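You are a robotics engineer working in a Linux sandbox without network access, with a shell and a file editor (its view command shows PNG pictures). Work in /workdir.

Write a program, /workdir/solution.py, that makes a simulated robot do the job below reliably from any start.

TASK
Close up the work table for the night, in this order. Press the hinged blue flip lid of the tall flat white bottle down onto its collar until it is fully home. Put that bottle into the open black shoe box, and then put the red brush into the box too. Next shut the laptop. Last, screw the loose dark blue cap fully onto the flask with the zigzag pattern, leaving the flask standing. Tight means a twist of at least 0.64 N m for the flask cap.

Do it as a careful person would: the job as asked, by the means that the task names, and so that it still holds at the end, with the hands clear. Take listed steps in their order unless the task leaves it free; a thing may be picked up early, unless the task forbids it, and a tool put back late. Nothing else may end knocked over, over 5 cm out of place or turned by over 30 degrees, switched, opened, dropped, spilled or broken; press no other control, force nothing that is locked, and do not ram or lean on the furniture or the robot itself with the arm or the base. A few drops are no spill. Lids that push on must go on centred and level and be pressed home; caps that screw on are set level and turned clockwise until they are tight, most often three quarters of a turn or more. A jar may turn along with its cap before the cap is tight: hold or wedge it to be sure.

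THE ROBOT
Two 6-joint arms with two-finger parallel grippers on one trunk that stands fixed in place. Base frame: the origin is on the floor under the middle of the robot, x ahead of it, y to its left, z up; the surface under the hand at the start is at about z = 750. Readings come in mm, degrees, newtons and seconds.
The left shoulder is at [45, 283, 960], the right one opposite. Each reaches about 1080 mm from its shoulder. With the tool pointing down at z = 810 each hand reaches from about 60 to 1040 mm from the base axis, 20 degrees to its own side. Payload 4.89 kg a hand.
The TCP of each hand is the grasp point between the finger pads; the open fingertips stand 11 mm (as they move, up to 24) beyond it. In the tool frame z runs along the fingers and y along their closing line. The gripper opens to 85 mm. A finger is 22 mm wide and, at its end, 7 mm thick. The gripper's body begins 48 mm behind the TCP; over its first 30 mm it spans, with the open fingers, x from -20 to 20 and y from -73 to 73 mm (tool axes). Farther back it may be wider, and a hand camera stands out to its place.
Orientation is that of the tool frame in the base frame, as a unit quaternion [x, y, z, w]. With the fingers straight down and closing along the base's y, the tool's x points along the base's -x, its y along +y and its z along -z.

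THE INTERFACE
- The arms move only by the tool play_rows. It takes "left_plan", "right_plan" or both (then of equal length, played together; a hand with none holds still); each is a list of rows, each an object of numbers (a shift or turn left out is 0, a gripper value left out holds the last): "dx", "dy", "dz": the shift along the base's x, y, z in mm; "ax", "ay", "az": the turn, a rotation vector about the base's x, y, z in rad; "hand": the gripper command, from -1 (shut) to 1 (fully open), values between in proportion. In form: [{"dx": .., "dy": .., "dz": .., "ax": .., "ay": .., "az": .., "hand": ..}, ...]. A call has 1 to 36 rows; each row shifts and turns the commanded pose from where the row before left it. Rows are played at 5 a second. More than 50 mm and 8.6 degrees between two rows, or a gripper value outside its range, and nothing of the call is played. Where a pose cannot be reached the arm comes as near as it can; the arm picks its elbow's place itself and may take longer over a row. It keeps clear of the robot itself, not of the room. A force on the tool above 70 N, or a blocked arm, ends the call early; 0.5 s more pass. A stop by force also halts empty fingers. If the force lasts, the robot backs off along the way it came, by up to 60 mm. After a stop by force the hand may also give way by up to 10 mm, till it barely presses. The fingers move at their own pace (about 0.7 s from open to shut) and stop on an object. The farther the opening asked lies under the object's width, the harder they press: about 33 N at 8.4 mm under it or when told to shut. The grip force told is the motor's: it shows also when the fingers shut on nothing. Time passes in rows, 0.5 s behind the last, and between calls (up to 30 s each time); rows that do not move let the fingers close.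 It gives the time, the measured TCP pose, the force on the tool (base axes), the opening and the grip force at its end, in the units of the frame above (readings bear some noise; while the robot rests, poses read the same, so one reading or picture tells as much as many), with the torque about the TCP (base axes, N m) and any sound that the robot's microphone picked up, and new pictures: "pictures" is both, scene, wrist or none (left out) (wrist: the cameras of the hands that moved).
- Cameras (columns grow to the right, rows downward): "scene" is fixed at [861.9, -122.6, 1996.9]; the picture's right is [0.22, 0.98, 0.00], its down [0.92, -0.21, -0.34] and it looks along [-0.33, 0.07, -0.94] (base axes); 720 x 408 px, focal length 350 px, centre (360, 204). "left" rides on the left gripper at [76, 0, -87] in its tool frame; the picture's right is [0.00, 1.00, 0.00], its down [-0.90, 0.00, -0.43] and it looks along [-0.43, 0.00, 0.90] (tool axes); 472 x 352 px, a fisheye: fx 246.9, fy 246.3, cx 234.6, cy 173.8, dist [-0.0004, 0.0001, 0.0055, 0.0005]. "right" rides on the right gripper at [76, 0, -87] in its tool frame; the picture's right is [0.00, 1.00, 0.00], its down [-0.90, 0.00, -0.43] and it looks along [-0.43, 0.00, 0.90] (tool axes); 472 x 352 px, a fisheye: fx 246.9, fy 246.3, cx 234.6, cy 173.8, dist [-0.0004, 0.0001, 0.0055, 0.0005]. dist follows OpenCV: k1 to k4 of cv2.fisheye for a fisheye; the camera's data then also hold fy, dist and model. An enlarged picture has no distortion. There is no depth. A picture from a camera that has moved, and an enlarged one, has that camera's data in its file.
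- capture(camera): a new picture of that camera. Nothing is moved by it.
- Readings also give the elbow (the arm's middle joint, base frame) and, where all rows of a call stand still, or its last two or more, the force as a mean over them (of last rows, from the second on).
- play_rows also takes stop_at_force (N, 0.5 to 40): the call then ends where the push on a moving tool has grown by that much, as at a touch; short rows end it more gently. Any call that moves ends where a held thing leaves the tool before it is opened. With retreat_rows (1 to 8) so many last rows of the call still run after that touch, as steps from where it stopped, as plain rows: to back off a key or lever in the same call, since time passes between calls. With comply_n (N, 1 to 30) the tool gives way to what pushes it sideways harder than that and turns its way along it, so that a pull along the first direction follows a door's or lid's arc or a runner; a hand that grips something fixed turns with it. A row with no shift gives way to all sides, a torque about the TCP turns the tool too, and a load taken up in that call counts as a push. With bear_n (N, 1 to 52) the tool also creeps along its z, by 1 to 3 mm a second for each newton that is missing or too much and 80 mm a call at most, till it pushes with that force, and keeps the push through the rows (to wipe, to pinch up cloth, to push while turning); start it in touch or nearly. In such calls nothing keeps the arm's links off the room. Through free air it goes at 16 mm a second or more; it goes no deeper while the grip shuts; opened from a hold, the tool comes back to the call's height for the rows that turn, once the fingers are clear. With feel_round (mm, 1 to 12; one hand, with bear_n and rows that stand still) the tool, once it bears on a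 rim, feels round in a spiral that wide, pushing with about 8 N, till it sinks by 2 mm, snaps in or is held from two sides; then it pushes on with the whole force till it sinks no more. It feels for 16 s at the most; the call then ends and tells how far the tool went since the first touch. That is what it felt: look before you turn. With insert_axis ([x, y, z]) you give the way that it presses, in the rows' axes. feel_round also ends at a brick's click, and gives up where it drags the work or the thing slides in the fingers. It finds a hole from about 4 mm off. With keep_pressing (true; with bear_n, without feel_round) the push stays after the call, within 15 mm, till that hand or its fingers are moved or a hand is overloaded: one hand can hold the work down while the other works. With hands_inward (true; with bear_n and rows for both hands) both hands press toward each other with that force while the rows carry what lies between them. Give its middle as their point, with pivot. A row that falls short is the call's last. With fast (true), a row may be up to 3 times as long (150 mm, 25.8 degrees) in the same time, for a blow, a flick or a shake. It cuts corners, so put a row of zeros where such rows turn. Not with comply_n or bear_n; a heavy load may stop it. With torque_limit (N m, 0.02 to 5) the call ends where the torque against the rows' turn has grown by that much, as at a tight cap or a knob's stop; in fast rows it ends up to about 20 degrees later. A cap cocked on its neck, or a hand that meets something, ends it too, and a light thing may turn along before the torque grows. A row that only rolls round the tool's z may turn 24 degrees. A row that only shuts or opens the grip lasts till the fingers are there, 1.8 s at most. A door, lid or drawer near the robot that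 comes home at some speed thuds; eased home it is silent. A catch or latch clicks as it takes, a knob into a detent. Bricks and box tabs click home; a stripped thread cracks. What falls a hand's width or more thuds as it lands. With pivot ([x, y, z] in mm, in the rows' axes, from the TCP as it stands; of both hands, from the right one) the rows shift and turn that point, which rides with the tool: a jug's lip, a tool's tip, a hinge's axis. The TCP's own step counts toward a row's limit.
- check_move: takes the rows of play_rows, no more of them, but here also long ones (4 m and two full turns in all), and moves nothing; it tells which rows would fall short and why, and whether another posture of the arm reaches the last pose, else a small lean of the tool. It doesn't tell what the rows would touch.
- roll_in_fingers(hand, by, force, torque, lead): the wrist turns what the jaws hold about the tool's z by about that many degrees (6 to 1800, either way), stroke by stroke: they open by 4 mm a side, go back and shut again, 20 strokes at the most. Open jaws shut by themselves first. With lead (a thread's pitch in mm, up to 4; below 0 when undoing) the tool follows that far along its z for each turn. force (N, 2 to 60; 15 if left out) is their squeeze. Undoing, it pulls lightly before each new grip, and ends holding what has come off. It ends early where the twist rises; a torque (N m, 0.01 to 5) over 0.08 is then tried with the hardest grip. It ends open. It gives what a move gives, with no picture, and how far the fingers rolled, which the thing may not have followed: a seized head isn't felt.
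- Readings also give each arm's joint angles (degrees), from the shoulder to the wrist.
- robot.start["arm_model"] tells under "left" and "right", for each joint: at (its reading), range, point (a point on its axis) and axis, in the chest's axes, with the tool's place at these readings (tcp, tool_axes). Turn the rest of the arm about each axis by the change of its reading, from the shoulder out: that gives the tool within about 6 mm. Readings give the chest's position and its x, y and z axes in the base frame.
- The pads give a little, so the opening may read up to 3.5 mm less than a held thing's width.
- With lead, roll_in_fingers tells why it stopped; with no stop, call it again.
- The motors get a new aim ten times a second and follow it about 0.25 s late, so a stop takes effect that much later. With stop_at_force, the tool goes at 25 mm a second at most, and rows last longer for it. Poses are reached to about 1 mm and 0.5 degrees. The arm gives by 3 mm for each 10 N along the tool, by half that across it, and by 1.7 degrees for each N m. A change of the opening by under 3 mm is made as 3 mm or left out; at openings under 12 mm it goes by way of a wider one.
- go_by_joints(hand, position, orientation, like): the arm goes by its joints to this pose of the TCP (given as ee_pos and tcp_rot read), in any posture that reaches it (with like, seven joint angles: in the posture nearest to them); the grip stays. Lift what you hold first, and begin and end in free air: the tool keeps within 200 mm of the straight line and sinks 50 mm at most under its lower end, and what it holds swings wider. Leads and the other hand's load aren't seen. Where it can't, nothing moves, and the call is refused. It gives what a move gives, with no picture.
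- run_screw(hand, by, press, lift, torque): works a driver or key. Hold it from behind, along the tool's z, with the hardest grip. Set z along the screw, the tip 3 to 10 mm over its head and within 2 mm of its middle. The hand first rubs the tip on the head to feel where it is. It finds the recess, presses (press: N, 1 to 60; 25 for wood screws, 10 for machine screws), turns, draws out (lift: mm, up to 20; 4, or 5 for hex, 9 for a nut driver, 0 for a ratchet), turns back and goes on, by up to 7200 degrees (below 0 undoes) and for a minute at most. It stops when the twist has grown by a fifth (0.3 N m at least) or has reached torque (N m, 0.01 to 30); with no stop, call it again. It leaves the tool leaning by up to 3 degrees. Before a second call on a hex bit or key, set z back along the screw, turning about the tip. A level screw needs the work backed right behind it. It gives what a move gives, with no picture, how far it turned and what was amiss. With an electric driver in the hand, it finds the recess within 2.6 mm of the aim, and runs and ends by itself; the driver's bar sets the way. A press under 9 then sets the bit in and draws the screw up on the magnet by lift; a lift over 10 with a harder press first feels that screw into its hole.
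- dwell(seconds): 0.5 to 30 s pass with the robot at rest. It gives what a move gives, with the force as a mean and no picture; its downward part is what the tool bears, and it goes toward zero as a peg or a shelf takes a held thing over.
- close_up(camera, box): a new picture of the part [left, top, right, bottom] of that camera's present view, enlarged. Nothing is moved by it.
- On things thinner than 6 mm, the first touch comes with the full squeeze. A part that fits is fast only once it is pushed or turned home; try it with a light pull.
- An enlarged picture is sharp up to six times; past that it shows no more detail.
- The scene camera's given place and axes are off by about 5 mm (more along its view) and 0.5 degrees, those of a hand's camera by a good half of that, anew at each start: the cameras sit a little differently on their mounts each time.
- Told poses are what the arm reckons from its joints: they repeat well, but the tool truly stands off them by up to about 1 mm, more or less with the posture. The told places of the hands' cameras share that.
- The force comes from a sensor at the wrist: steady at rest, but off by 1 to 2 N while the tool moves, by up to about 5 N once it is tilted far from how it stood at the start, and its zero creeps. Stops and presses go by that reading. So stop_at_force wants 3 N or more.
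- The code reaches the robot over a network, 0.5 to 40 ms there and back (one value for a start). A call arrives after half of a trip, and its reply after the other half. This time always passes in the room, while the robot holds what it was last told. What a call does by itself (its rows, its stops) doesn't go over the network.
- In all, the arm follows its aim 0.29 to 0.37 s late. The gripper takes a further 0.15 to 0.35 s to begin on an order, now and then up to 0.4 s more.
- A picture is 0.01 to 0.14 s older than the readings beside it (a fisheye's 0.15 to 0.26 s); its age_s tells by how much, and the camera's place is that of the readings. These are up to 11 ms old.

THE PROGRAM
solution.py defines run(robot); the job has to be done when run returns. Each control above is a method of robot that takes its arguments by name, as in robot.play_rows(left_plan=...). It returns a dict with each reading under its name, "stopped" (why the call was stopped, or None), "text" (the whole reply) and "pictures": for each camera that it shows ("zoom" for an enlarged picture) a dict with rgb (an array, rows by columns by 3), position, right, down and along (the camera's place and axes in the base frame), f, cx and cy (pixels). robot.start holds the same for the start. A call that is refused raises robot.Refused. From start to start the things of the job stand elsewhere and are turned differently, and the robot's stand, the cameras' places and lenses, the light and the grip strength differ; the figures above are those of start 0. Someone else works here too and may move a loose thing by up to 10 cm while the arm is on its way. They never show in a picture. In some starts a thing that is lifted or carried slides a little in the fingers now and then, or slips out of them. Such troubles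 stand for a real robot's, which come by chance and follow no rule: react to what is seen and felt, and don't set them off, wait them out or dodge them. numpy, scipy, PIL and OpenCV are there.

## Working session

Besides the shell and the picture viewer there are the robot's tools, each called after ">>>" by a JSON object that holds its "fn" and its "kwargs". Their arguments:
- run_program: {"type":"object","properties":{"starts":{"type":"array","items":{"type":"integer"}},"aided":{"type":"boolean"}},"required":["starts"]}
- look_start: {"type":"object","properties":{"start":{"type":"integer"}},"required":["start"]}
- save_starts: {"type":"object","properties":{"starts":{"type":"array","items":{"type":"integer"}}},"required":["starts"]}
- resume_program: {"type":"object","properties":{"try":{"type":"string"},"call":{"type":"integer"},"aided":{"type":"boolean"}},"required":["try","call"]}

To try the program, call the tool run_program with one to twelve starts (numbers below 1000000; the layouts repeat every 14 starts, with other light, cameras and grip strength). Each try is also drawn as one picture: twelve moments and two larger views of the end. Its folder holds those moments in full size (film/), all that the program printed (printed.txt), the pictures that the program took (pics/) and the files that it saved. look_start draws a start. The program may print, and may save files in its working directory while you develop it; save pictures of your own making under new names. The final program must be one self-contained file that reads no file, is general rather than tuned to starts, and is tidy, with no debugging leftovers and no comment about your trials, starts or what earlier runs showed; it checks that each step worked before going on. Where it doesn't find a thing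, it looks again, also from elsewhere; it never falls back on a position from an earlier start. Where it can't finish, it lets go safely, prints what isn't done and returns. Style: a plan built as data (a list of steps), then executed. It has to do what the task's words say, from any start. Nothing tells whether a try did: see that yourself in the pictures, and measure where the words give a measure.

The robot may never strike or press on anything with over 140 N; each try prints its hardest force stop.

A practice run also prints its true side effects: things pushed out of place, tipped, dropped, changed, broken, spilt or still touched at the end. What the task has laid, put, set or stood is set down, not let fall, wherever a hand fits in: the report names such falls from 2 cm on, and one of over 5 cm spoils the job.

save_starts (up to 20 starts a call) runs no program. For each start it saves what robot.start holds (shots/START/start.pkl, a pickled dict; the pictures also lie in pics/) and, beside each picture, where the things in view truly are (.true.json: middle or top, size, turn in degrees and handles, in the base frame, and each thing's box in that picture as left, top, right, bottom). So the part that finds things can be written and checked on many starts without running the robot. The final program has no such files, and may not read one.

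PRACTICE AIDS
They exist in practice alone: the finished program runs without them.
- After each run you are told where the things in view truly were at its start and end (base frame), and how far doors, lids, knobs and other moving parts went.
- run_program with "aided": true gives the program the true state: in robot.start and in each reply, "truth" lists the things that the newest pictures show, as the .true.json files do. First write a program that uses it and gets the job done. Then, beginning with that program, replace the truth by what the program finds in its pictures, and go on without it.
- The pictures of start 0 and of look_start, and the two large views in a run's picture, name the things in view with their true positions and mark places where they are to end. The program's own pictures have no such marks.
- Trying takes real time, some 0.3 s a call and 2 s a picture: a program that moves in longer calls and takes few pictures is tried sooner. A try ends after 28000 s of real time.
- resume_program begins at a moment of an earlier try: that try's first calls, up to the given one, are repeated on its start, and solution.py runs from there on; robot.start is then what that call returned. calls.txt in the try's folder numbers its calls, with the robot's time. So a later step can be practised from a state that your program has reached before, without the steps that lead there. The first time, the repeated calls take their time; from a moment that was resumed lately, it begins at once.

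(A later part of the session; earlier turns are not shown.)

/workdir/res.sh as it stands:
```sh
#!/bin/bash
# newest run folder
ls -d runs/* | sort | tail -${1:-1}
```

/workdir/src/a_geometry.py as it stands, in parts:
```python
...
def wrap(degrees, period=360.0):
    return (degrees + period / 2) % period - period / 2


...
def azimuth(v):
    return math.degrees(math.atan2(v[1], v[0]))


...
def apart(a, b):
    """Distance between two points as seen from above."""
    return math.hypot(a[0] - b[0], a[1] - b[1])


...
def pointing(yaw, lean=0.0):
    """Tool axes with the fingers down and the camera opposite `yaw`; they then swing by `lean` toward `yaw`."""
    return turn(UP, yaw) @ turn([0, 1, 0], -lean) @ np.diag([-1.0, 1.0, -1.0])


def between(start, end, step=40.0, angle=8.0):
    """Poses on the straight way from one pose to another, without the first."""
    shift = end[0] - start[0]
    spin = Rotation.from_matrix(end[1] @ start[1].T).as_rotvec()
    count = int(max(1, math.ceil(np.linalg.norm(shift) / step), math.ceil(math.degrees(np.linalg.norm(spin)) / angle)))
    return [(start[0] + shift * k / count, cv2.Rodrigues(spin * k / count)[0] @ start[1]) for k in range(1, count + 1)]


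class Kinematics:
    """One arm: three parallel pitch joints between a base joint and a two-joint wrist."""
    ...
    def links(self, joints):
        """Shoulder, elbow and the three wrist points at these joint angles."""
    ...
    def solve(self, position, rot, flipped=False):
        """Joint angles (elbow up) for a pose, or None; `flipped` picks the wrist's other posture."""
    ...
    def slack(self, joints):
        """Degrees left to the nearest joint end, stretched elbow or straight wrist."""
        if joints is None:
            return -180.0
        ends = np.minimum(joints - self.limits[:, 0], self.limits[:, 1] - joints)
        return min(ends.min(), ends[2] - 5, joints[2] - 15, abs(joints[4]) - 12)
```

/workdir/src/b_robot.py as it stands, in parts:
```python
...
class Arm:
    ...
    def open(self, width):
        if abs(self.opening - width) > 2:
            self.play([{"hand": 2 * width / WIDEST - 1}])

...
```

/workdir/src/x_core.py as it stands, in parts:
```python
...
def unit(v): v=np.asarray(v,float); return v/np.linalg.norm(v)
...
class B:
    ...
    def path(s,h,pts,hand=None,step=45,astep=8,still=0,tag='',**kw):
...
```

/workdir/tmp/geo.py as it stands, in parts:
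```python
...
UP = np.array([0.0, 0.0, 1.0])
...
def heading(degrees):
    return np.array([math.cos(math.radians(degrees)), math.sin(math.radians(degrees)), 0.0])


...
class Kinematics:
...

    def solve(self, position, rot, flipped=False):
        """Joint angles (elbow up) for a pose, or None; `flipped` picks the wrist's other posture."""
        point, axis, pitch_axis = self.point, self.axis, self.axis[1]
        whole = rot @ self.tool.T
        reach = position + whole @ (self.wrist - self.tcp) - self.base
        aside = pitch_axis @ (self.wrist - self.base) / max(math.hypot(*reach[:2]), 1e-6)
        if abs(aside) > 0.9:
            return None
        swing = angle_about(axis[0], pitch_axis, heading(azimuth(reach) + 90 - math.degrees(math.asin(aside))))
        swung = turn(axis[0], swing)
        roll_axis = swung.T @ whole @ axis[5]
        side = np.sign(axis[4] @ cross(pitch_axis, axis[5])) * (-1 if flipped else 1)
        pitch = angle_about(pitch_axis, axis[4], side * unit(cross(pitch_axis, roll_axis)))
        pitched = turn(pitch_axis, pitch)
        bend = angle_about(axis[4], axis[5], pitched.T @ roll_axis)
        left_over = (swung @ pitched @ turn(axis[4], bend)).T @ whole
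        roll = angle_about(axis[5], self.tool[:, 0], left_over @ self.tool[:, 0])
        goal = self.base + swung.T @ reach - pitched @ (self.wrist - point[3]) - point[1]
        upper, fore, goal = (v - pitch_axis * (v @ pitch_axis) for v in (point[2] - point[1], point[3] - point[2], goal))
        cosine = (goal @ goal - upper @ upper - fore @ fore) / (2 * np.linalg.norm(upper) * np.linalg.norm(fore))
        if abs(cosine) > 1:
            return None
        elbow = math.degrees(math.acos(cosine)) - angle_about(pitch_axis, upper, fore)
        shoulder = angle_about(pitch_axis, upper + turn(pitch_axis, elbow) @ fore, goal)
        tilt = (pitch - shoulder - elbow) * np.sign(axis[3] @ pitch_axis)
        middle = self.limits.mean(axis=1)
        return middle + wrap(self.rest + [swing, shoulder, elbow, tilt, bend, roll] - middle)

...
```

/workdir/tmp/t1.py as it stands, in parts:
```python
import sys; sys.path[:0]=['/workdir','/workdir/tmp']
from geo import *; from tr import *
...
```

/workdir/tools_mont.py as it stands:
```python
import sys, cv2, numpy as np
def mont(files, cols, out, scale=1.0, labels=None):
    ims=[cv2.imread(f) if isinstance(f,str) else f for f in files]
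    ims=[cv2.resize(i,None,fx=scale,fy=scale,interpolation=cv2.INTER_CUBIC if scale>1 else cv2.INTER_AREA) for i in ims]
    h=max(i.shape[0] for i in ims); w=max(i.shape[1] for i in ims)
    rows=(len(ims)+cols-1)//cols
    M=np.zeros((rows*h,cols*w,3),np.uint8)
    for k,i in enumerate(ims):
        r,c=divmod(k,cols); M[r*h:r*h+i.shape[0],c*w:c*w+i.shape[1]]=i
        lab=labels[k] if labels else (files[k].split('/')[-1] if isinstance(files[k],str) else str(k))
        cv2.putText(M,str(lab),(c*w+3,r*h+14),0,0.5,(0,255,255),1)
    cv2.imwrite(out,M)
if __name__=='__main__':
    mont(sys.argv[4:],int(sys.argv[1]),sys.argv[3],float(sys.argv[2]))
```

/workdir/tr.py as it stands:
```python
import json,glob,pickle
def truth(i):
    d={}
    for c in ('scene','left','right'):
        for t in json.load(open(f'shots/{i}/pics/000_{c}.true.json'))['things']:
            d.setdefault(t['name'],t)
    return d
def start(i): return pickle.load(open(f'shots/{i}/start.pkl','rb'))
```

```bash
cd /workdir; d=$(./res.sh); cat $d/printed.txt | grep -v key; cat > tmp/t2.py <<'E'
import sys; sys.path[:0]=['/workdir','/workdir/tmp']
from geo import *; import pickle
from tools_mont import mont
D=pickle.load(open(sys.argv[1]+'/data.pkl','rb'))
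def ortho(p,origin,u,v,ur,vr,s):
    U,V=np.meshgrid(np.arange(*ur,1/s),np.arange(*vr,1/s))
    P=origin+U[...,None]*u+V[...,None]*v-p['position']
    z=P@p['along']; x=p['cx']+p['f']*(P@p['right'])/z; y=p['cy']+p['f']*(P@p['down'])/z
    im=cv2.remap(p['rgb'][...,::-1].copy(),x.astype('f4'),y.astype('f4'),cv2.INTER_LINEAR)
    im=(255*(im/255.)**0.6).astype('u1')
    for a in range(int(np.ceil(ur[0]/20))*20,ur[1],20):
        X=int((a-ur[0])*s); im[:,X]=im[:,X]*0.6+np.array([0,100,100]); cv2.putText(im,str(a),(X+1,im.shape[0]-3),0,0.3,(0,255,255))
    for a in range(int(np.ceil(vr[0]/20))*20,vr[1],20):
        Y=int((a-vr[0])*s); im[Y]=im[Y]*0.6+np.array([0,100,100]); cv2.putText(im,str(a),(1,Y-1),0,0.3,(0,255,255))
    return im
ims=[]
for tag,pics,l in D[:5]:
    R=Rotation.from_quat(l['right_tcp_rot']).as_matrix()
    ims.append(ortho(pics['zoom'],np.array(l['right_ee_pos']),R[:,0] if tag[0]==0 else R[:,1],R[:,2],(-90,130) if tag[0]==0 else (-100,100),(-230,40),1.6))
mont(ims[:4],4,'tmp/m0.png',1.0,[d[0] for d in D[:4]])
p=D[6][1]['zoom']; v=heading(168); w=heading(78)
mont([ortho(D[5][1]['zoom'],np.array([650,79,0.]),w,-UP,(-120,60),(-940,-740),2),ortho(p,np.array([676,9,790.]),w,-v,(-100,110),(-110,110),2),ortho(p,np.array([676,9,915.]),w,-v,(-60,110),(-110,110),2)],3,'tmp/m1.png')
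E
python3 tmp/t2.py $d
```

```text
cream cleaner flip lid [389.0, -5.0, 974.0] None None
cream cleaner [415.0, 11.0, 853.0] [80.0, 46.0, 205.0] 121.0
shoe box [397.0, 332.0, 808.0] [311.0, 191.0, 116.0] -172.0
red sole brush [676.0, 9.0, 770.0] [37.0, 192.0, 40.0] 78.0
laptop lid [728.0, 268.0, 866.0] None None
zigzag-patterned flask [376.0, -235.0, 850.0] [74.0, 74.0, 200.0] -119.0
foam cleaner pump [646.0, 77.0, 908.0] None None
pump collar [650.0, 79.0, 823.0] [44.0, 44.0, 132.0] -60.0
steel bowl [687.0, -144.0, 798.0] [226.0, 223.0, 96.0] 90.0
foam cleaner bottle [650.0, 79.0, 812.0] [49.0, 49.0, 124.0] -60.0
flask cap [450.0, -350.0, 761.0] [66.0, 66.0, 23.0] 90.0
narrow detail brush [682.0, -327.0, 755.0] [16.0, 172.0, 10.0] 107.0
long-handled scouring brush [832.0, 38.0, 767.0] [62.0, 280.0, 37.0] 83.0
```

View /workdir/tmp/m0.png

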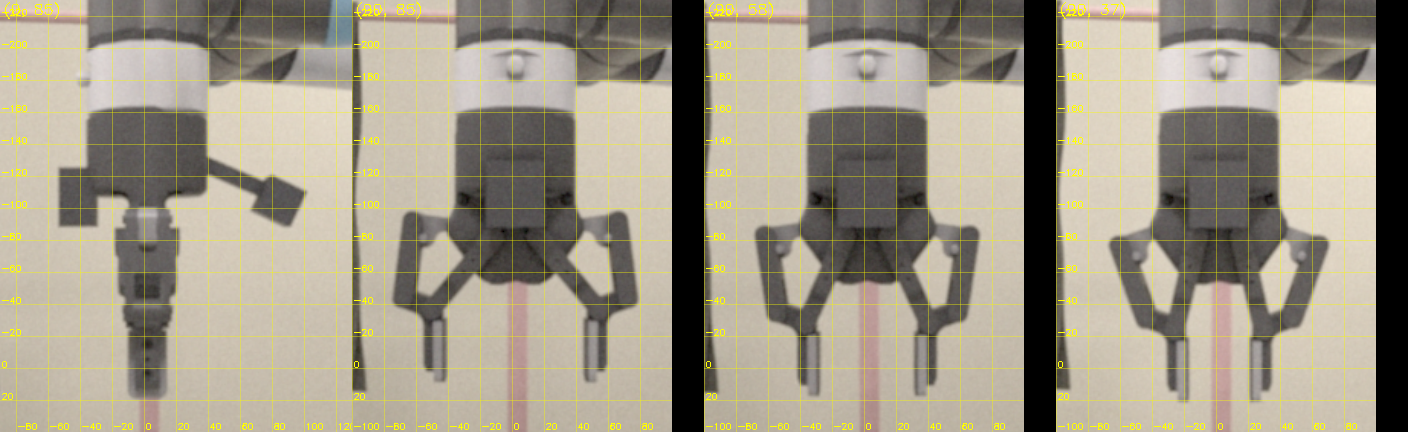

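View /workdir/tmp/m1.png

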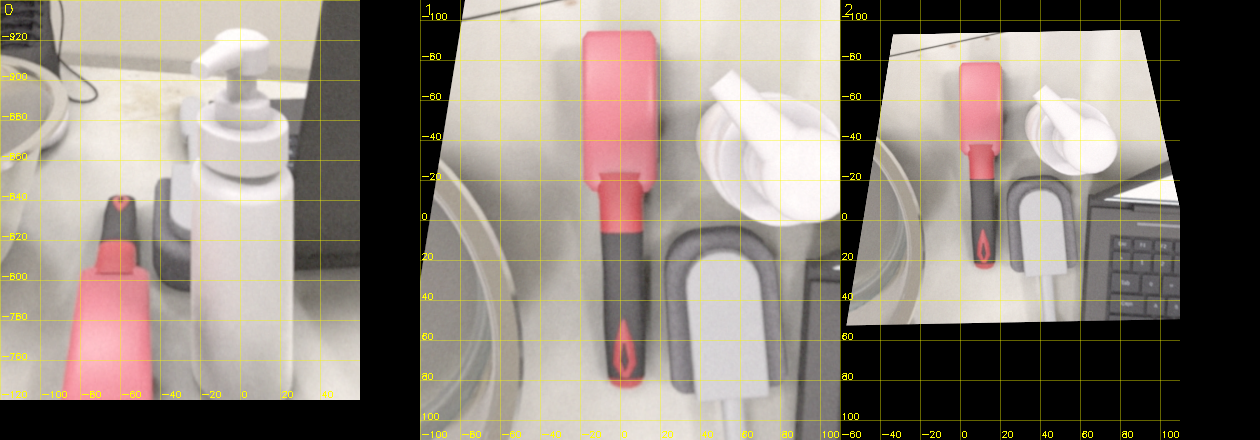

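```bash
cd /workdir
cat > src/b_robot.py <<'E'
# --------------------------------------------------------------------------- room for the arms

def fingertip(opening):
    """How far the fingertips stand beyond the TCP."""
    return float(np.interp(opening, [0, 38, 66, 85], [23.4, 22.0, 17.0, 10.5]))


def gripper_balls(opening):
    """The hand as balls (x, y, z, radius) in its tool frame."""
    pad, tip = opening / 2, fingertip(opening)
    half = [(x, pad + 5, tip - z, 7) for x in (-5, 5) for z in (7, 18, 30)]
    half += [(0, pad + 10, tip - 45, 16), (0, pad + 22, tip - 51, 14), (0, pad / 2 + 10, -52, 19),
             (0, pad / 2 + 40, -62, 14), (0, pad / 4 + 50, -84, 14), (0, 22, -80, 24), (-41, 7, -100, 16),
             (-41, 7, -115, 16), (84, 3, -104, 18)]
    middle = [(0, 0, -70, 22), (0, 0, -125, 39), (0, 0, -150, 39), (0, 0, -175, 39), (0, 0, -205, 42), (55, 0, -119, 10)]
    return np.array(half + [(x, -y, z, r) for x, y, z, r in half] + middle, float)


def arm_balls(links):
    """The arm's links as balls in the base frame."""
    shoulder, elbow, first, second, third = links
    across = unit(second - first)
    pieces = [(shoulder, elbow + 135 * across, 62, 8), (elbow + 135 * across, elbow, 62, 3), (elbow, first, 46, 10),
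              (first - 15 * across, second, 46, 4), (second - 15 * unit(third - second), third + 15 * unit(third - second), 46, 4)]
    return np.vstack([np.column_stack([np.linspace(a, b, count), np.full(count, radius)]) for a, b, radius, count in pieces])


def placed(balls, pose):
    """Balls given in a frame, in the base frame."""
    return np.column_stack([balls[:, :3] @ pose[1].T + pose[0], balls[:, 3]])


def gap_to_posts(balls, posts):
    """Least gap between balls and upright posts (x, y, top, radius)."""
    posts = posts[posts[:, 2] > (balls[:, 2] - balls[:, 3]).min() - FAR]
    if not len(posts):
        return FAR
    beside = np.maximum(cdist(balls[:, :2], posts[:, :2]) - posts[:, 3], 0)
    above = np.maximum(balls[:, 2, None] - posts[:, 2], 0)
    return min(FAR, float((np.hypot(beside, above) - balls[:, 3, None]).min()))


def gap_between(balls, others):
    return float((cdist(balls[:, :3], others[:, :3]) - balls[:, 3, None] - others[:, 3]).min())


class Stuck(Exception):
    """A step cannot be finished."""


class Arm:
    """One arm: its readings, what it could do, and its moves."""

    def __init__(self, rig, name):
        self.rig, self.name = rig, name
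        self.model = Kinematics(rig.state["arm_model"][name], np.array(rig.state["chest position"]))
        self.outward = math.copysign(1, self.model.base[1])
        self.camera_shift = np.zeros(3)
        self.load = np.zeros((0, 4))

    def read(self, what):
        return self.rig.state[f"{self.name}_{what}"]

    @property
    def other(self):
        return next(arm for arm in self.rig.arms if arm is not self)

    @property
    def pose(self):
        return np.array(self.read("ee_pos")), Rotation.from_quat(self.read("tcp_rot")).as_matrix()

    @property
    def opening(self):
        return self.read("grip_width")

    def bearing(self, point):
        return azimuth(point - self.model.base)

    def balls(self, pose, opening, load=None):
        """Arm, hand and load at a pose, or None if it is out of reach."""
        joints = self.model.solve(*pose)
        if joints is None:
            return None
        hand = gripper_balls(opening) if load is None else np.vstack([gripper_balls(opening), load])
        return np.vstack([arm_balls(self.model.links(joints)), placed(hand, pose)])

    def body(self):
        joints = np.array(self.read("joint angles"))[self.model.real]
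        hand = np.vstack([gripper_balls(self.opening), self.load])
        return np.vstack([arm_balls(self.model.links(joints)), placed(hand, self.pose)])

    def reaches(self, poses, slack=4.0):
        """Whether the joints can follow these neighbouring poses with some degrees to spare."""
        last = None
        for pose in poses:
            joints = self.model.solve(*pose)
            if self.model.slack(joints) < slack or (last is not None and np.abs(joints - last).max() > 60):
                return False
            last = joints
        return True

    def room(self, poses, posts, opening, load=None, other=None):
        """Least gap along the poses to the posts, the furniture and (as balls) the other arm."""
        if not self.reaches(poses):
            return -math.inf
        least = FAR
        for pose in poses:
            balls = self.balls(pose, opening, load)
            bulky = balls[balls[:, 3] > 17]
            floor = np.where(bulky[:, 0] < STAND_FRONT + bulky[:, 3], STAND_TOP, TABLE)
            least = min(least, gap_to_posts(balls, posts), (bulky[:, 2] - bulky[:, 3] - floor).min())
            if other is not None:
                least = min(least, gap_between(balls, other))
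        return least

    def route(self, start, goal, height):
        """Poses up to a height, round the arm's base and down to the goal, turning the way the wrist allows."""
        def polar(pose):
            yaw = azimuth(pose[1][:, 1]) - 90
            lean = math.degrees(math.atan2(pose[1][:, 2] @ heading(yaw), -pose[1][2, 2]))
            roll = self.model.solve(at(pose[0], TABLE + 200), pointing(yaw))
            bearing = self.bearing(pose[0])
            turned = wrap(yaw - bearing) if roll is None else self.outward * roll[5] + wrap(yaw - bearing - self.outward * roll[5])
            return np.array([apart(pose[0], self.model.base), bearing, max(pose[0][2], height), turned, lean])

        def pose_of(radius, bearing, z, turned, lean):
            return at(self.model.base + radius * heading(bearing), z), pointing(bearing + turned, lean)

        corners = [start] + [pose_of(*row) for row in np.linspace(polar(start), polar(goal), 13)] + [goal]
        return thinned([pose for a, b in zip(corners, corners[1:]) for pose in between(a, b, 10, 2)], start)

    def find_route(self, goal, posts, margin=25.0):
        """The lowest route that keeps the margin, or as much of it as its two ends do; None if there is none."""
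        start, other = self.pose, self.other.body()
        ends = [self.room([pose], posts, self.opening, self.load, other) for pose in (start, goal)]
        if ends[1] < 0:
            return None
        needed = min([margin] + [gap - 3 for gap in ends if gap > -math.inf])
        for height in np.arange(min(start[0][2], goal[0][2]), TABLE + 560, 30):
            poses = self.route(start, goal, height)
            if self.room(poses, posts, self.opening, self.load, other) >= needed:
                return poses
        return None

    def travel(self, goal, posts, step=40.0, picture=False):
        """Go to a pose through free air, with the other arm put aside if it is in the way."""
        poses = self.find_route(goal, posts)
        if poses is None and not len(self.other.load):
            self.other.park(posts)
            poses = self.find_route(goal, posts)
        if poses is None:
            raise Stuck(f"the {self.name} arm has no free way")
        self.follow(poses, step)

    def parking(self):
        place = at(self.model.base + 370 * heading(48 * self.outward), TABLE + 440)
        return place, pointing(20 * self.outward)

    def park(self, posts):
        if np.linalg.norm(self.pose[0] - self.parking()[0]) > 20:
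            poses = self.find_route(self.parking(), posts)
            if poses is not None:
                self.follow(poses)

    def rows(self, poses, step, angle=8.0):
        rows, last = [], self.pose
        for corner in poses:
            for pose in between(last, corner, step, angle):
                spin = Rotation.from_matrix(pose[1] @ last[1].T).as_rotvec()
                rows.append(dict(zip(("dx", "dy", "dz", "ax", "ay", "az"), map(float, [*(pose[0] - last[0]), *spin]))))
                last = pose
        return rows

    def play(self, rows, **options):
        """Play rows in as many calls as they need; True if all were played."""
        for first in range(0, len(rows), 36):
            if self.rig.call("play_rows", **{f"{self.name}_plan": rows[first:first + 36]}, **options)["stopped"]:
                return False
        return True

    def follow(self, poses, step=45.0, **options):
        """Go through the poses on straight lines; True if nothing stopped the hand."""
        return self.play(self.rows(poses, step), **options)

    def shift(self, by, step=45.0, **options):
        position, rot = self.pose
        return self.follow([(position + by, rot)], step, **options)

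    def settle(self, pose, tolerance=0.6):
        """Take out what a move or a load has left between the hand and a pose."""
        for _ in range(3):
            if np.linalg.norm(self.pose[0] - pose[0]) < tolerance:
                return
            self.follow([pose])

    def open(self, width):
        if abs(self.opening - width) > 2:
            self.play([{"hand": 2 * width / WIDEST - 1}])

    def squeeze(self):
        """Shut the jaws; returns their opening."""
        self.play([{"hand": -1.0}])
        return self.opening

    def force(self):
        self.play([{"dx": 0.0}] * 3)
        return np.array(self.read("force"))


def thinned(poses, start):
    """As few of a path's close poses as keep its rows short enough and its corners."""
    kept, last = [], start
    for pose, ahead in zip(poses, poses[1:]):
        came, goes = pose[0] - last[0], ahead[0] - pose[0]
        corner = np.linalg.norm(came) > 3 and np.linalg.norm(goes) > 1 and unit(came) @ unit(goes) < 0.8
        if corner or len(between(last, ahead, 44, 8)) > 1:
            kept.append(pose)
            last = pose
    return kept + poses[-1:]


class Rig:
    """The robot, with its newest readings."""

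    def __init__(self, robot):
        self.robot, self.state = robot, dict(robot.start)
        self.arms = [Arm(self, "left"), Arm(self, "right")]

    def call(self, name, **arguments):
        reply = getattr(self.robot, name)(**arguments)
        self.state.update(reply)
        return reply
E
```

```text
(no output)
```

```bash
cd /workdir; ls; wc -l src/*; cat src/_head.py src/a_geometry.py
```

```text
pics
res.sh
runs
shots
solution.py
src
start0
tmp
tools_mont.py
tr.py
    5 src/_head.py
  114 src/a_geometry.py
  232 src/b_robot.py
   35 src/e1.py
   36 src/e2.py
   23 src/e3.py
   55 src/e4.py
   30 src/e5.py
   15 src/e6.py
   15 src/e7.py
   43 src/x_core.py
  603 total
import math
import cv2
import numpy as np
from scipy.spatial.transform import Rotation
UP = np.array([0.0, 0.0, 1.0])
# --------------------------------------------------------------------------- geometry

def unit(v):
    v = np.asarray(v, float)
    return v / max(np.linalg.norm(v), 1e-9)


def wrap(degrees, period=360.0):
    return (degrees + period / 2) % period - period / 2


def heading(degrees):
    return np.array([math.cos(math.radians(degrees)), math.sin(math.radians(degrees)), 0.0])


def azimuth(v):
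    return math.degrees(math.atan2(v[1], v[0]))


def at(point, z):
    """The point over or under `point` at the height z."""
    return np.array([point[0], point[1], z], float)


def apart(a, b):
    """Distance between two points as seen from above."""
    return math.hypot(a[0] - b[0], a[1] - b[1])


def cross(a, b):
    return np.array([a[1] * b[2] - a[2] * b[1], a[2] * b[0] - a[0] * b[2], a[0] * b[1] - a[1] * b[0]])


def turn(axis, degrees):
    """Matrix of a turn about an axis."""
    return cv2.Rodrigues(unit(axis) * math.radians(degrees))[0]


def angle_about(axis, a, b):
    """The turn about a unit axis that takes the direction a to b."""
    return math.degrees(math.atan2(axis @ cross(a, b), a @ b - (axis @ a) * (axis @ b)))


def pointing(yaw, lean=0.0):
    """Tool axes with the fingers down and the camera opposite `yaw`; they then swing by `lean` toward `yaw`."""
    return turn(UP, yaw) @ turn([0, 1, 0], -lean) @ np.diag([-1.0, 1.0, -1.0])


def between(start, end, step=40.0, angle=8.0):
    """Poses on the straight way from one pose to another, without the first."""
    shift = end[0] - start[0]
    spin = Rotation.from_matrix(end[1] @ start[1].T).as_rotvec()
    count = int(max(1, math.ceil(np.linalg.norm(shift) / step), math.ceil(math.degrees(np.linalg.norm(spin)) / angle)))
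    return [(start[0] + shift * k / count, cv2.Rodrigues(spin * k / count)[0] @ start[1]) for k in range(1, count + 1)]


class Kinematics:
    """One arm: three parallel pitch joints between a base joint and a two-joint wrist."""

    def __init__(self, model, chest):
        real = [i for i, (low, high) in enumerate(model["range"]) if high > low]
        self.real = real
        self.rest = np.array(model["at"])[real]
        self.limits = np.array(model["range"])[real]
        self.point = np.array(model["point"])[real] + chest
        self.axis = np.array([unit(a) for a in np.array(model["axis"])[real]])
        self.tcp = np.array(model["tcp"]) + chest
        self.tool = Rotation.from_matrix(np.array(model["tool_axes"]).T).as_matrix()
        self.wrist = self.point[4] + self.axis[4] * ((self.point[5] - self.point[4]) @ self.axis[4])
        self.base = self.point[0]

    def links(self, joints):
        """Shoulder, elbow and the three wrist points at these joint angles."""
        rot, shift, places = np.eye(3), np.zeros(3), []
        for point, axis, change in zip(self.point[:5], self.axis, joints - self.rest):
            places.append(rot @ point + shift)
            rot = rot @ turn(axis, change)
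            shift = places[-1] - rot @ point
        return np.array(places[1:] + [rot @ self.wrist + shift])

    def solve(self, position, rot, flipped=False):
        """Joint angles (elbow up) for a pose, or None; `flipped` picks the wrist's other posture."""
        point, axis, pitch_axis = self.point, self.axis, self.axis[1]
        whole = rot @ self.tool.T
        reach = position + whole @ (self.wrist - self.tcp) - self.base
        aside = pitch_axis @ (self.wrist - self.base) / max(math.hypot(*reach[:2]), 1e-6)
        if abs(aside) > 0.9:
            return None
        swing = angle_about(axis[0], pitch_axis, heading(azimuth(reach) + 90 - math.degrees(math.asin(aside))))
        swung = turn(axis[0], swing)
        roll_axis = swung.T @ whole @ axis[5]
        side = np.sign(axis[4] @ cross(pitch_axis, axis[5])) * (-1 if flipped else 1)
        pitch = angle_about(pitch_axis, axis[4], side * unit(cross(pitch_axis, roll_axis)))
        pitched = turn(pitch_axis, pitch)
        bend = angle_about(axis[4], axis[5], pitched.T @ roll_axis)
        left_over = (swung @ pitched @ turn(axis[4], bend)).T @ whole
        roll = angle_about(axis[5], self.tool[:, 0], left_over @ self.tool[:, 0])
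        goal = self.base + swung.T @ reach - pitched @ (self.wrist - point[3]) - point[1]
        upper, fore, goal = (v - pitch_axis * (v @ pitch_axis) for v in (point[2] - point[1], point[3] - point[2], goal))
        cosine = (goal @ goal - upper @ upper - fore @ fore) / (2 * np.linalg.norm(upper) * np.linalg.norm(fore))
        if abs(cosine) > 1:
            return None
        elbow = math.degrees(math.acos(cosine)) - angle_about(pitch_axis, upper, fore)
        shoulder = angle_about(pitch_axis, upper + turn(pitch_axis, elbow) @ fore, goal)
        tilt = (pitch - shoulder - elbow) * np.sign(axis[3] @ pitch_axis)
        middle = self.limits.mean(axis=1)
        return middle + wrap(self.rest + [swing, shoulder, elbow, tilt, bend, roll] - middle)

    def slack(self, joints):
        """Degrees left to the nearest joint end, stretched elbow or straight wrist."""
        if joints is None:
            return -180.0
        ends = np.minimum(joints - self.limits[:, 0], self.limits[:, 1] - joints)
        return min(ends.min(), ends[2] - 5, joints[2] - 15, abs(joints[4]) - 12)
```

```bash
cd /workdir; cat src/b_robot.py; cat tr.py tools_mont.py res.sh
```

```text
# --------------------------------------------------------------------------- room for the arms

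def fingertip(opening):
    """How far the fingertips stand beyond the TCP."""
    return float(np.interp(opening, [0, 38, 66, 85], [23.4, 22.0, 17.0, 10.5]))


def gripper_balls(opening):
    """The hand as balls (x, y, z, radius) in its tool frame."""
    pad, tip = opening / 2, fingertip(opening)
    half = [(x, pad + 5, tip - z, 7) for x in (-5, 5) for z in (7, 18, 30)]
    half += [(0, pad + 10, tip - 45, 16), (0, pad + 22, tip - 51, 14), (0, pad / 2 + 10, -52, 19),
             (0, pad / 2 + 40, -62, 14), (0, pad / 4 + 50, -84, 14), (0, 22, -80, 24), (-41, 7, -100, 16),
             (-41, 7, -115, 16), (84, 3, -104, 18)]
    middle = [(0, 0, -70, 22), (0, 0, -125, 39), (0, 0, -150, 39), (0, 0, -175, 39), (0, 0, -205, 42), (55, 0, -119, 10)]
    return np.array(half + [(x, -y, z, r) for x, y, z, r in half] + middle, float)


def arm_balls(links):
    """The arm's links as balls in the base frame."""
    shoulder, elbow, first, second, third = links
    across = unit(second - first)
    pieces = [(shoulder, elbow + 135 * across, 62, 8), (elbow + 135 * across, elbow, 62, 3), (elbow, first, 46, 10),
              (first - 15 * across, second, 46, 4), (second - 15 * unit(third - second), third + 15 * unit(third - second), 46, 4)]
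    return np.vstack([np.column_stack([np.linspace(a, b, count), np.full(count, radius)]) for a, b, radius, count in pieces])


def placed(balls, pose):
    """Balls given in a frame, in the base frame."""
    return np.column_stack([balls[:, :3] @ pose[1].T + pose[0], balls[:, 3]])


def gap_to_posts(balls, posts):
    """Least gap between balls and upright posts (x, y, top, radius)."""
    posts = posts[posts[:, 2] > (balls[:, 2] - balls[:, 3]).min() - FAR]
    if not len(posts):
        return FAR
    beside = np.maximum(cdist(balls[:, :2], posts[:, :2]) - posts[:, 3], 0)
    above = np.maximum(balls[:, 2, None] - posts[:, 2], 0)
    return min(FAR, float((np.hypot(beside, above) - balls[:, 3, None]).min()))


def gap_between(balls, others):
    return float((cdist(balls[:, :3], others[:, :3]) - balls[:, 3, None] - others[:, 3]).min())


class Stuck(Exception):
    """A step cannot be finished."""


class Arm:
    """One arm: its readings, what it could do, and its moves."""

    def __init__(self, rig, name):
        self.rig, self.name = rig, name
        self.model = Kinematics(rig.state["arm_model"][name], np.array(rig.state["chest position"]))
        self.outward = math.copysign(1, self.model.base[1])
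        self.camera_shift = np.zeros(3)
        self.load = np.zeros((0, 4))

    def read(self, what):
        return self.rig.state[f"{self.name}_{what}"]

    @property
    def other(self):
        return next(arm for arm in self.rig.arms if arm is not self)

    @property
    def pose(self):
        return np.array(self.read("ee_pos")), Rotation.from_quat(self.read("tcp_rot")).as_matrix()

    @property
    def opening(self):
        return self.read("grip_width")

    def bearing(self, point):
        return azimuth(point - self.model.base)

    def balls(self, pose, opening, load=None):
        """Arm, hand and load at a pose, or None if it is out of reach."""
        joints = self.model.solve(*pose)
        if joints is None:
            return None
        hand = gripper_balls(opening) if load is None else np.vstack([gripper_balls(opening), load])
        return np.vstack([arm_balls(self.model.links(joints)), placed(hand, pose)])

    def body(self):
        joints = np.array(self.read("joint angles"))[self.model.real]
        hand = np.vstack([gripper_balls(self.opening), self.load])
        return np.vstack([arm_balls(self.model.links(joints)), placed(hand, self.pose)])

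    def reaches(self, poses, slack=4.0):
        """Whether the joints can follow these neighbouring poses with some degrees to spare."""
        last = None
        for pose in poses:
            joints = self.model.solve(*pose)
            if self.model.slack(joints) < slack or (last is not None and np.abs(joints - last).max() > 60):
                return False
            last = joints
        return True

    def room(self, poses, posts, opening, load=None, other=None):
        """Least gap along the poses to the posts, the furniture and (as balls) the other arm."""
        if not self.reaches(poses):
            return -math.inf
        least = FAR
        for pose in poses:
            balls = self.balls(pose, opening, load)
            bulky = balls[balls[:, 3] > 17]
            floor = np.where(bulky[:, 0] < STAND_FRONT + bulky[:, 3], STAND_TOP, TABLE)
            least = min(least, gap_to_posts(balls, posts), (bulky[:, 2] - bulky[:, 3] - floor).min())
            if other is not None:
                least = min(least, gap_between(balls, other))
        return least

    def route(self, start, goal, height):
        """Poses up to a height, round the arm's base and down to the goal, turning the way the wrist allows."""
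        def polar(pose):
            yaw = azimuth(pose[1][:, 1]) - 90
            lean = math.degrees(math.atan2(pose[1][:, 2] @ heading(yaw), -pose[1][2, 2]))
            roll = self.model.solve(at(pose[0], TABLE + 200), pointing(yaw))
            bearing = self.bearing(pose[0])
            turned = wrap(yaw - bearing) if roll is None else self.outward * roll[5] + wrap(yaw - bearing - self.outward * roll[5])
            return np.array([apart(pose[0], self.model.base), bearing, max(pose[0][2], height), turned, lean])

        def pose_of(radius, bearing, z, turned, lean):
            return at(self.model.base + radius * heading(bearing), z), pointing(bearing + turned, lean)

        corners = [start] + [pose_of(*row) for row in np.linspace(polar(start), polar(goal), 13)] + [goal]
        return thinned([pose for a, b in zip(corners, corners[1:]) for pose in between(a, b, 10, 2)], start)

    def find_route(self, goal, posts, margin=25.0):
        """The lowest route that keeps the margin, or as much of it as its two ends do; None if there is none."""
        start, other = self.pose, self.other.body()
        ends = [self.room([pose], posts, self.opening, self.load, other) for pose in (start, goal)]
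        if ends[1] < 0:
            return None
        needed = min([margin] + [gap - 3 for gap in ends if gap > -math.inf])
        for height in np.arange(min(start[0][2], goal[0][2]), TABLE + 560, 30):
            poses = self.route(start, goal, height)
            if self.room(poses, posts, self.opening, self.load, other) >= needed:
                return poses
        return None

    def travel(self, goal, posts, step=40.0, picture=False):
        """Go to a pose through free air, with the other arm put aside if it is in the way."""
        poses = self.find_route(goal, posts)
        if poses is None and not len(self.other.load):
            self.other.park(posts)
            poses = self.find_route(goal, posts)
        if poses is None:
            raise Stuck(f"the {self.name} arm has no free way")
        self.follow(poses, step)

    def parking(self):
        place = at(self.model.base + 370 * heading(48 * self.outward), TABLE + 440)
        return place, pointing(20 * self.outward)

    def park(self, posts):
        if np.linalg.norm(self.pose[0] - self.parking()[0]) > 20:
            poses = self.find_route(self.parking(), posts)
            if poses is not None:
                self.follow(poses)

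    def rows(self, poses, step, angle=8.0):
        rows, last = [], self.pose
        for corner in poses:
            for pose in between(last, corner, step, angle):
                spin = Rotation.from_matrix(pose[1] @ last[1].T).as_rotvec()
                rows.append(dict(zip(("dx", "dy", "dz", "ax", "ay", "az"), map(float, [*(pose[0] - last[0]), *spin]))))
                last = pose
        return rows

    def play(self, rows, **options):
        """Play rows in as many calls as they need; True if all were played."""
        for first in range(0, len(rows), 36):
            if self.rig.call("play_rows", **{f"{self.name}_plan": rows[first:first + 36]}, **options)["stopped"]:
                return False
        return True

    def follow(self, poses, step=45.0, **options):
        """Go through the poses on straight lines; True if nothing stopped the hand."""
        return self.play(self.rows(poses, step), **options)

    def shift(self, by, step=45.0, **options):
        position, rot = self.pose
        return self.follow([(position + by, rot)], step, **options)

    def settle(self, pose, tolerance=0.6):
        """Take out what a move or a load has left between the hand and a pose."""
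        for _ in range(3):
            if np.linalg.norm(self.pose[0] - pose[0]) < tolerance:
                return
            self.follow([pose])

    def open(self, width):
        if abs(self.opening - width) > 2:
            self.play([{"hand": 2 * width / WIDEST - 1}])

    def squeeze(self):
        """Shut the jaws; returns their opening."""
        self.play([{"hand": -1.0}])
        return self.opening

    def force(self):
        self.play([{"dx": 0.0}] * 3)
        return np.array(self.read("force"))


def thinned(poses, start):
    """As few of a path's close poses as keep its rows short enough and its corners."""
    kept, last = [], start
    for pose, ahead in zip(poses, poses[1:]):
        came, goes = pose[0] - last[0], ahead[0] - pose[0]
        corner = np.linalg.norm(came) > 3 and np.linalg.norm(goes) > 1 and unit(came) @ unit(goes) < 0.8
        if corner or len(between(last, ahead, 44, 8)) > 1:
            kept.append(pose)
            last = pose
    return kept + poses[-1:]


class Rig:
    """The robot, with its newest readings."""

    def __init__(self, robot):
        self.robot, self.state = robot, dict(robot.start)
        self.arms = [Arm(self, "left"), Arm(self, "right")]

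    def call(self, name, **arguments):
        reply = getattr(self.robot, name)(**arguments)
        self.state.update(reply)
        return reply
import json,glob,pickle
def truth(i):
    d={}
    for c in ('scene','left','right'):
        for t in json.load(open(f'shots/{i}/pics/000_{c}.true.json'))['things']:
            d.setdefault(t['name'],t)
    return d
def start(i): return pickle.load(open(f'shots/{i}/start.pkl','rb'))
import sys, cv2, numpy as np
def mont(files, cols, out, scale=1.0, labels=None):
    ims=[cv2.imread(f) if isinstance(f,str) else f for f in files]
    ims=[cv2.resize(i,None,fx=scale,fy=scale,interpolation=cv2.INTER_CUBIC if scale>1 else cv2.INTER_AREA) for i in ims]
    h=max(i.shape[0] for i in ims); w=max(i.shape[1] for i in ims)
    rows=(len(ims)+cols-1)//cols
    M=np.zeros((rows*h,cols*w,3),np.uint8)
    for k,i in enumerate(ims):
        r,c=divmod(k,cols); M[r*h:r*h+i.shape[0],c*w:c*w+i.shape[1]]=i
        lab=labels[k] if labels else (files[k].split('/')[-1] if isinstance(files[k],str) else str(k))
        cv2.putText(M,str(lab),(c*w+3,r*h+14),0,0.5,(0,255,255),1)
    cv2.imwrite(out,M)
if __name__=='__main__':
    mont(sys.argv[4:],int(sys.argv[1]),sys.argv[3],float(sys.argv[2]))
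#!/bin/bash
# newest run folder
ls -d runs/* | sort | tail -${1:-1}
```

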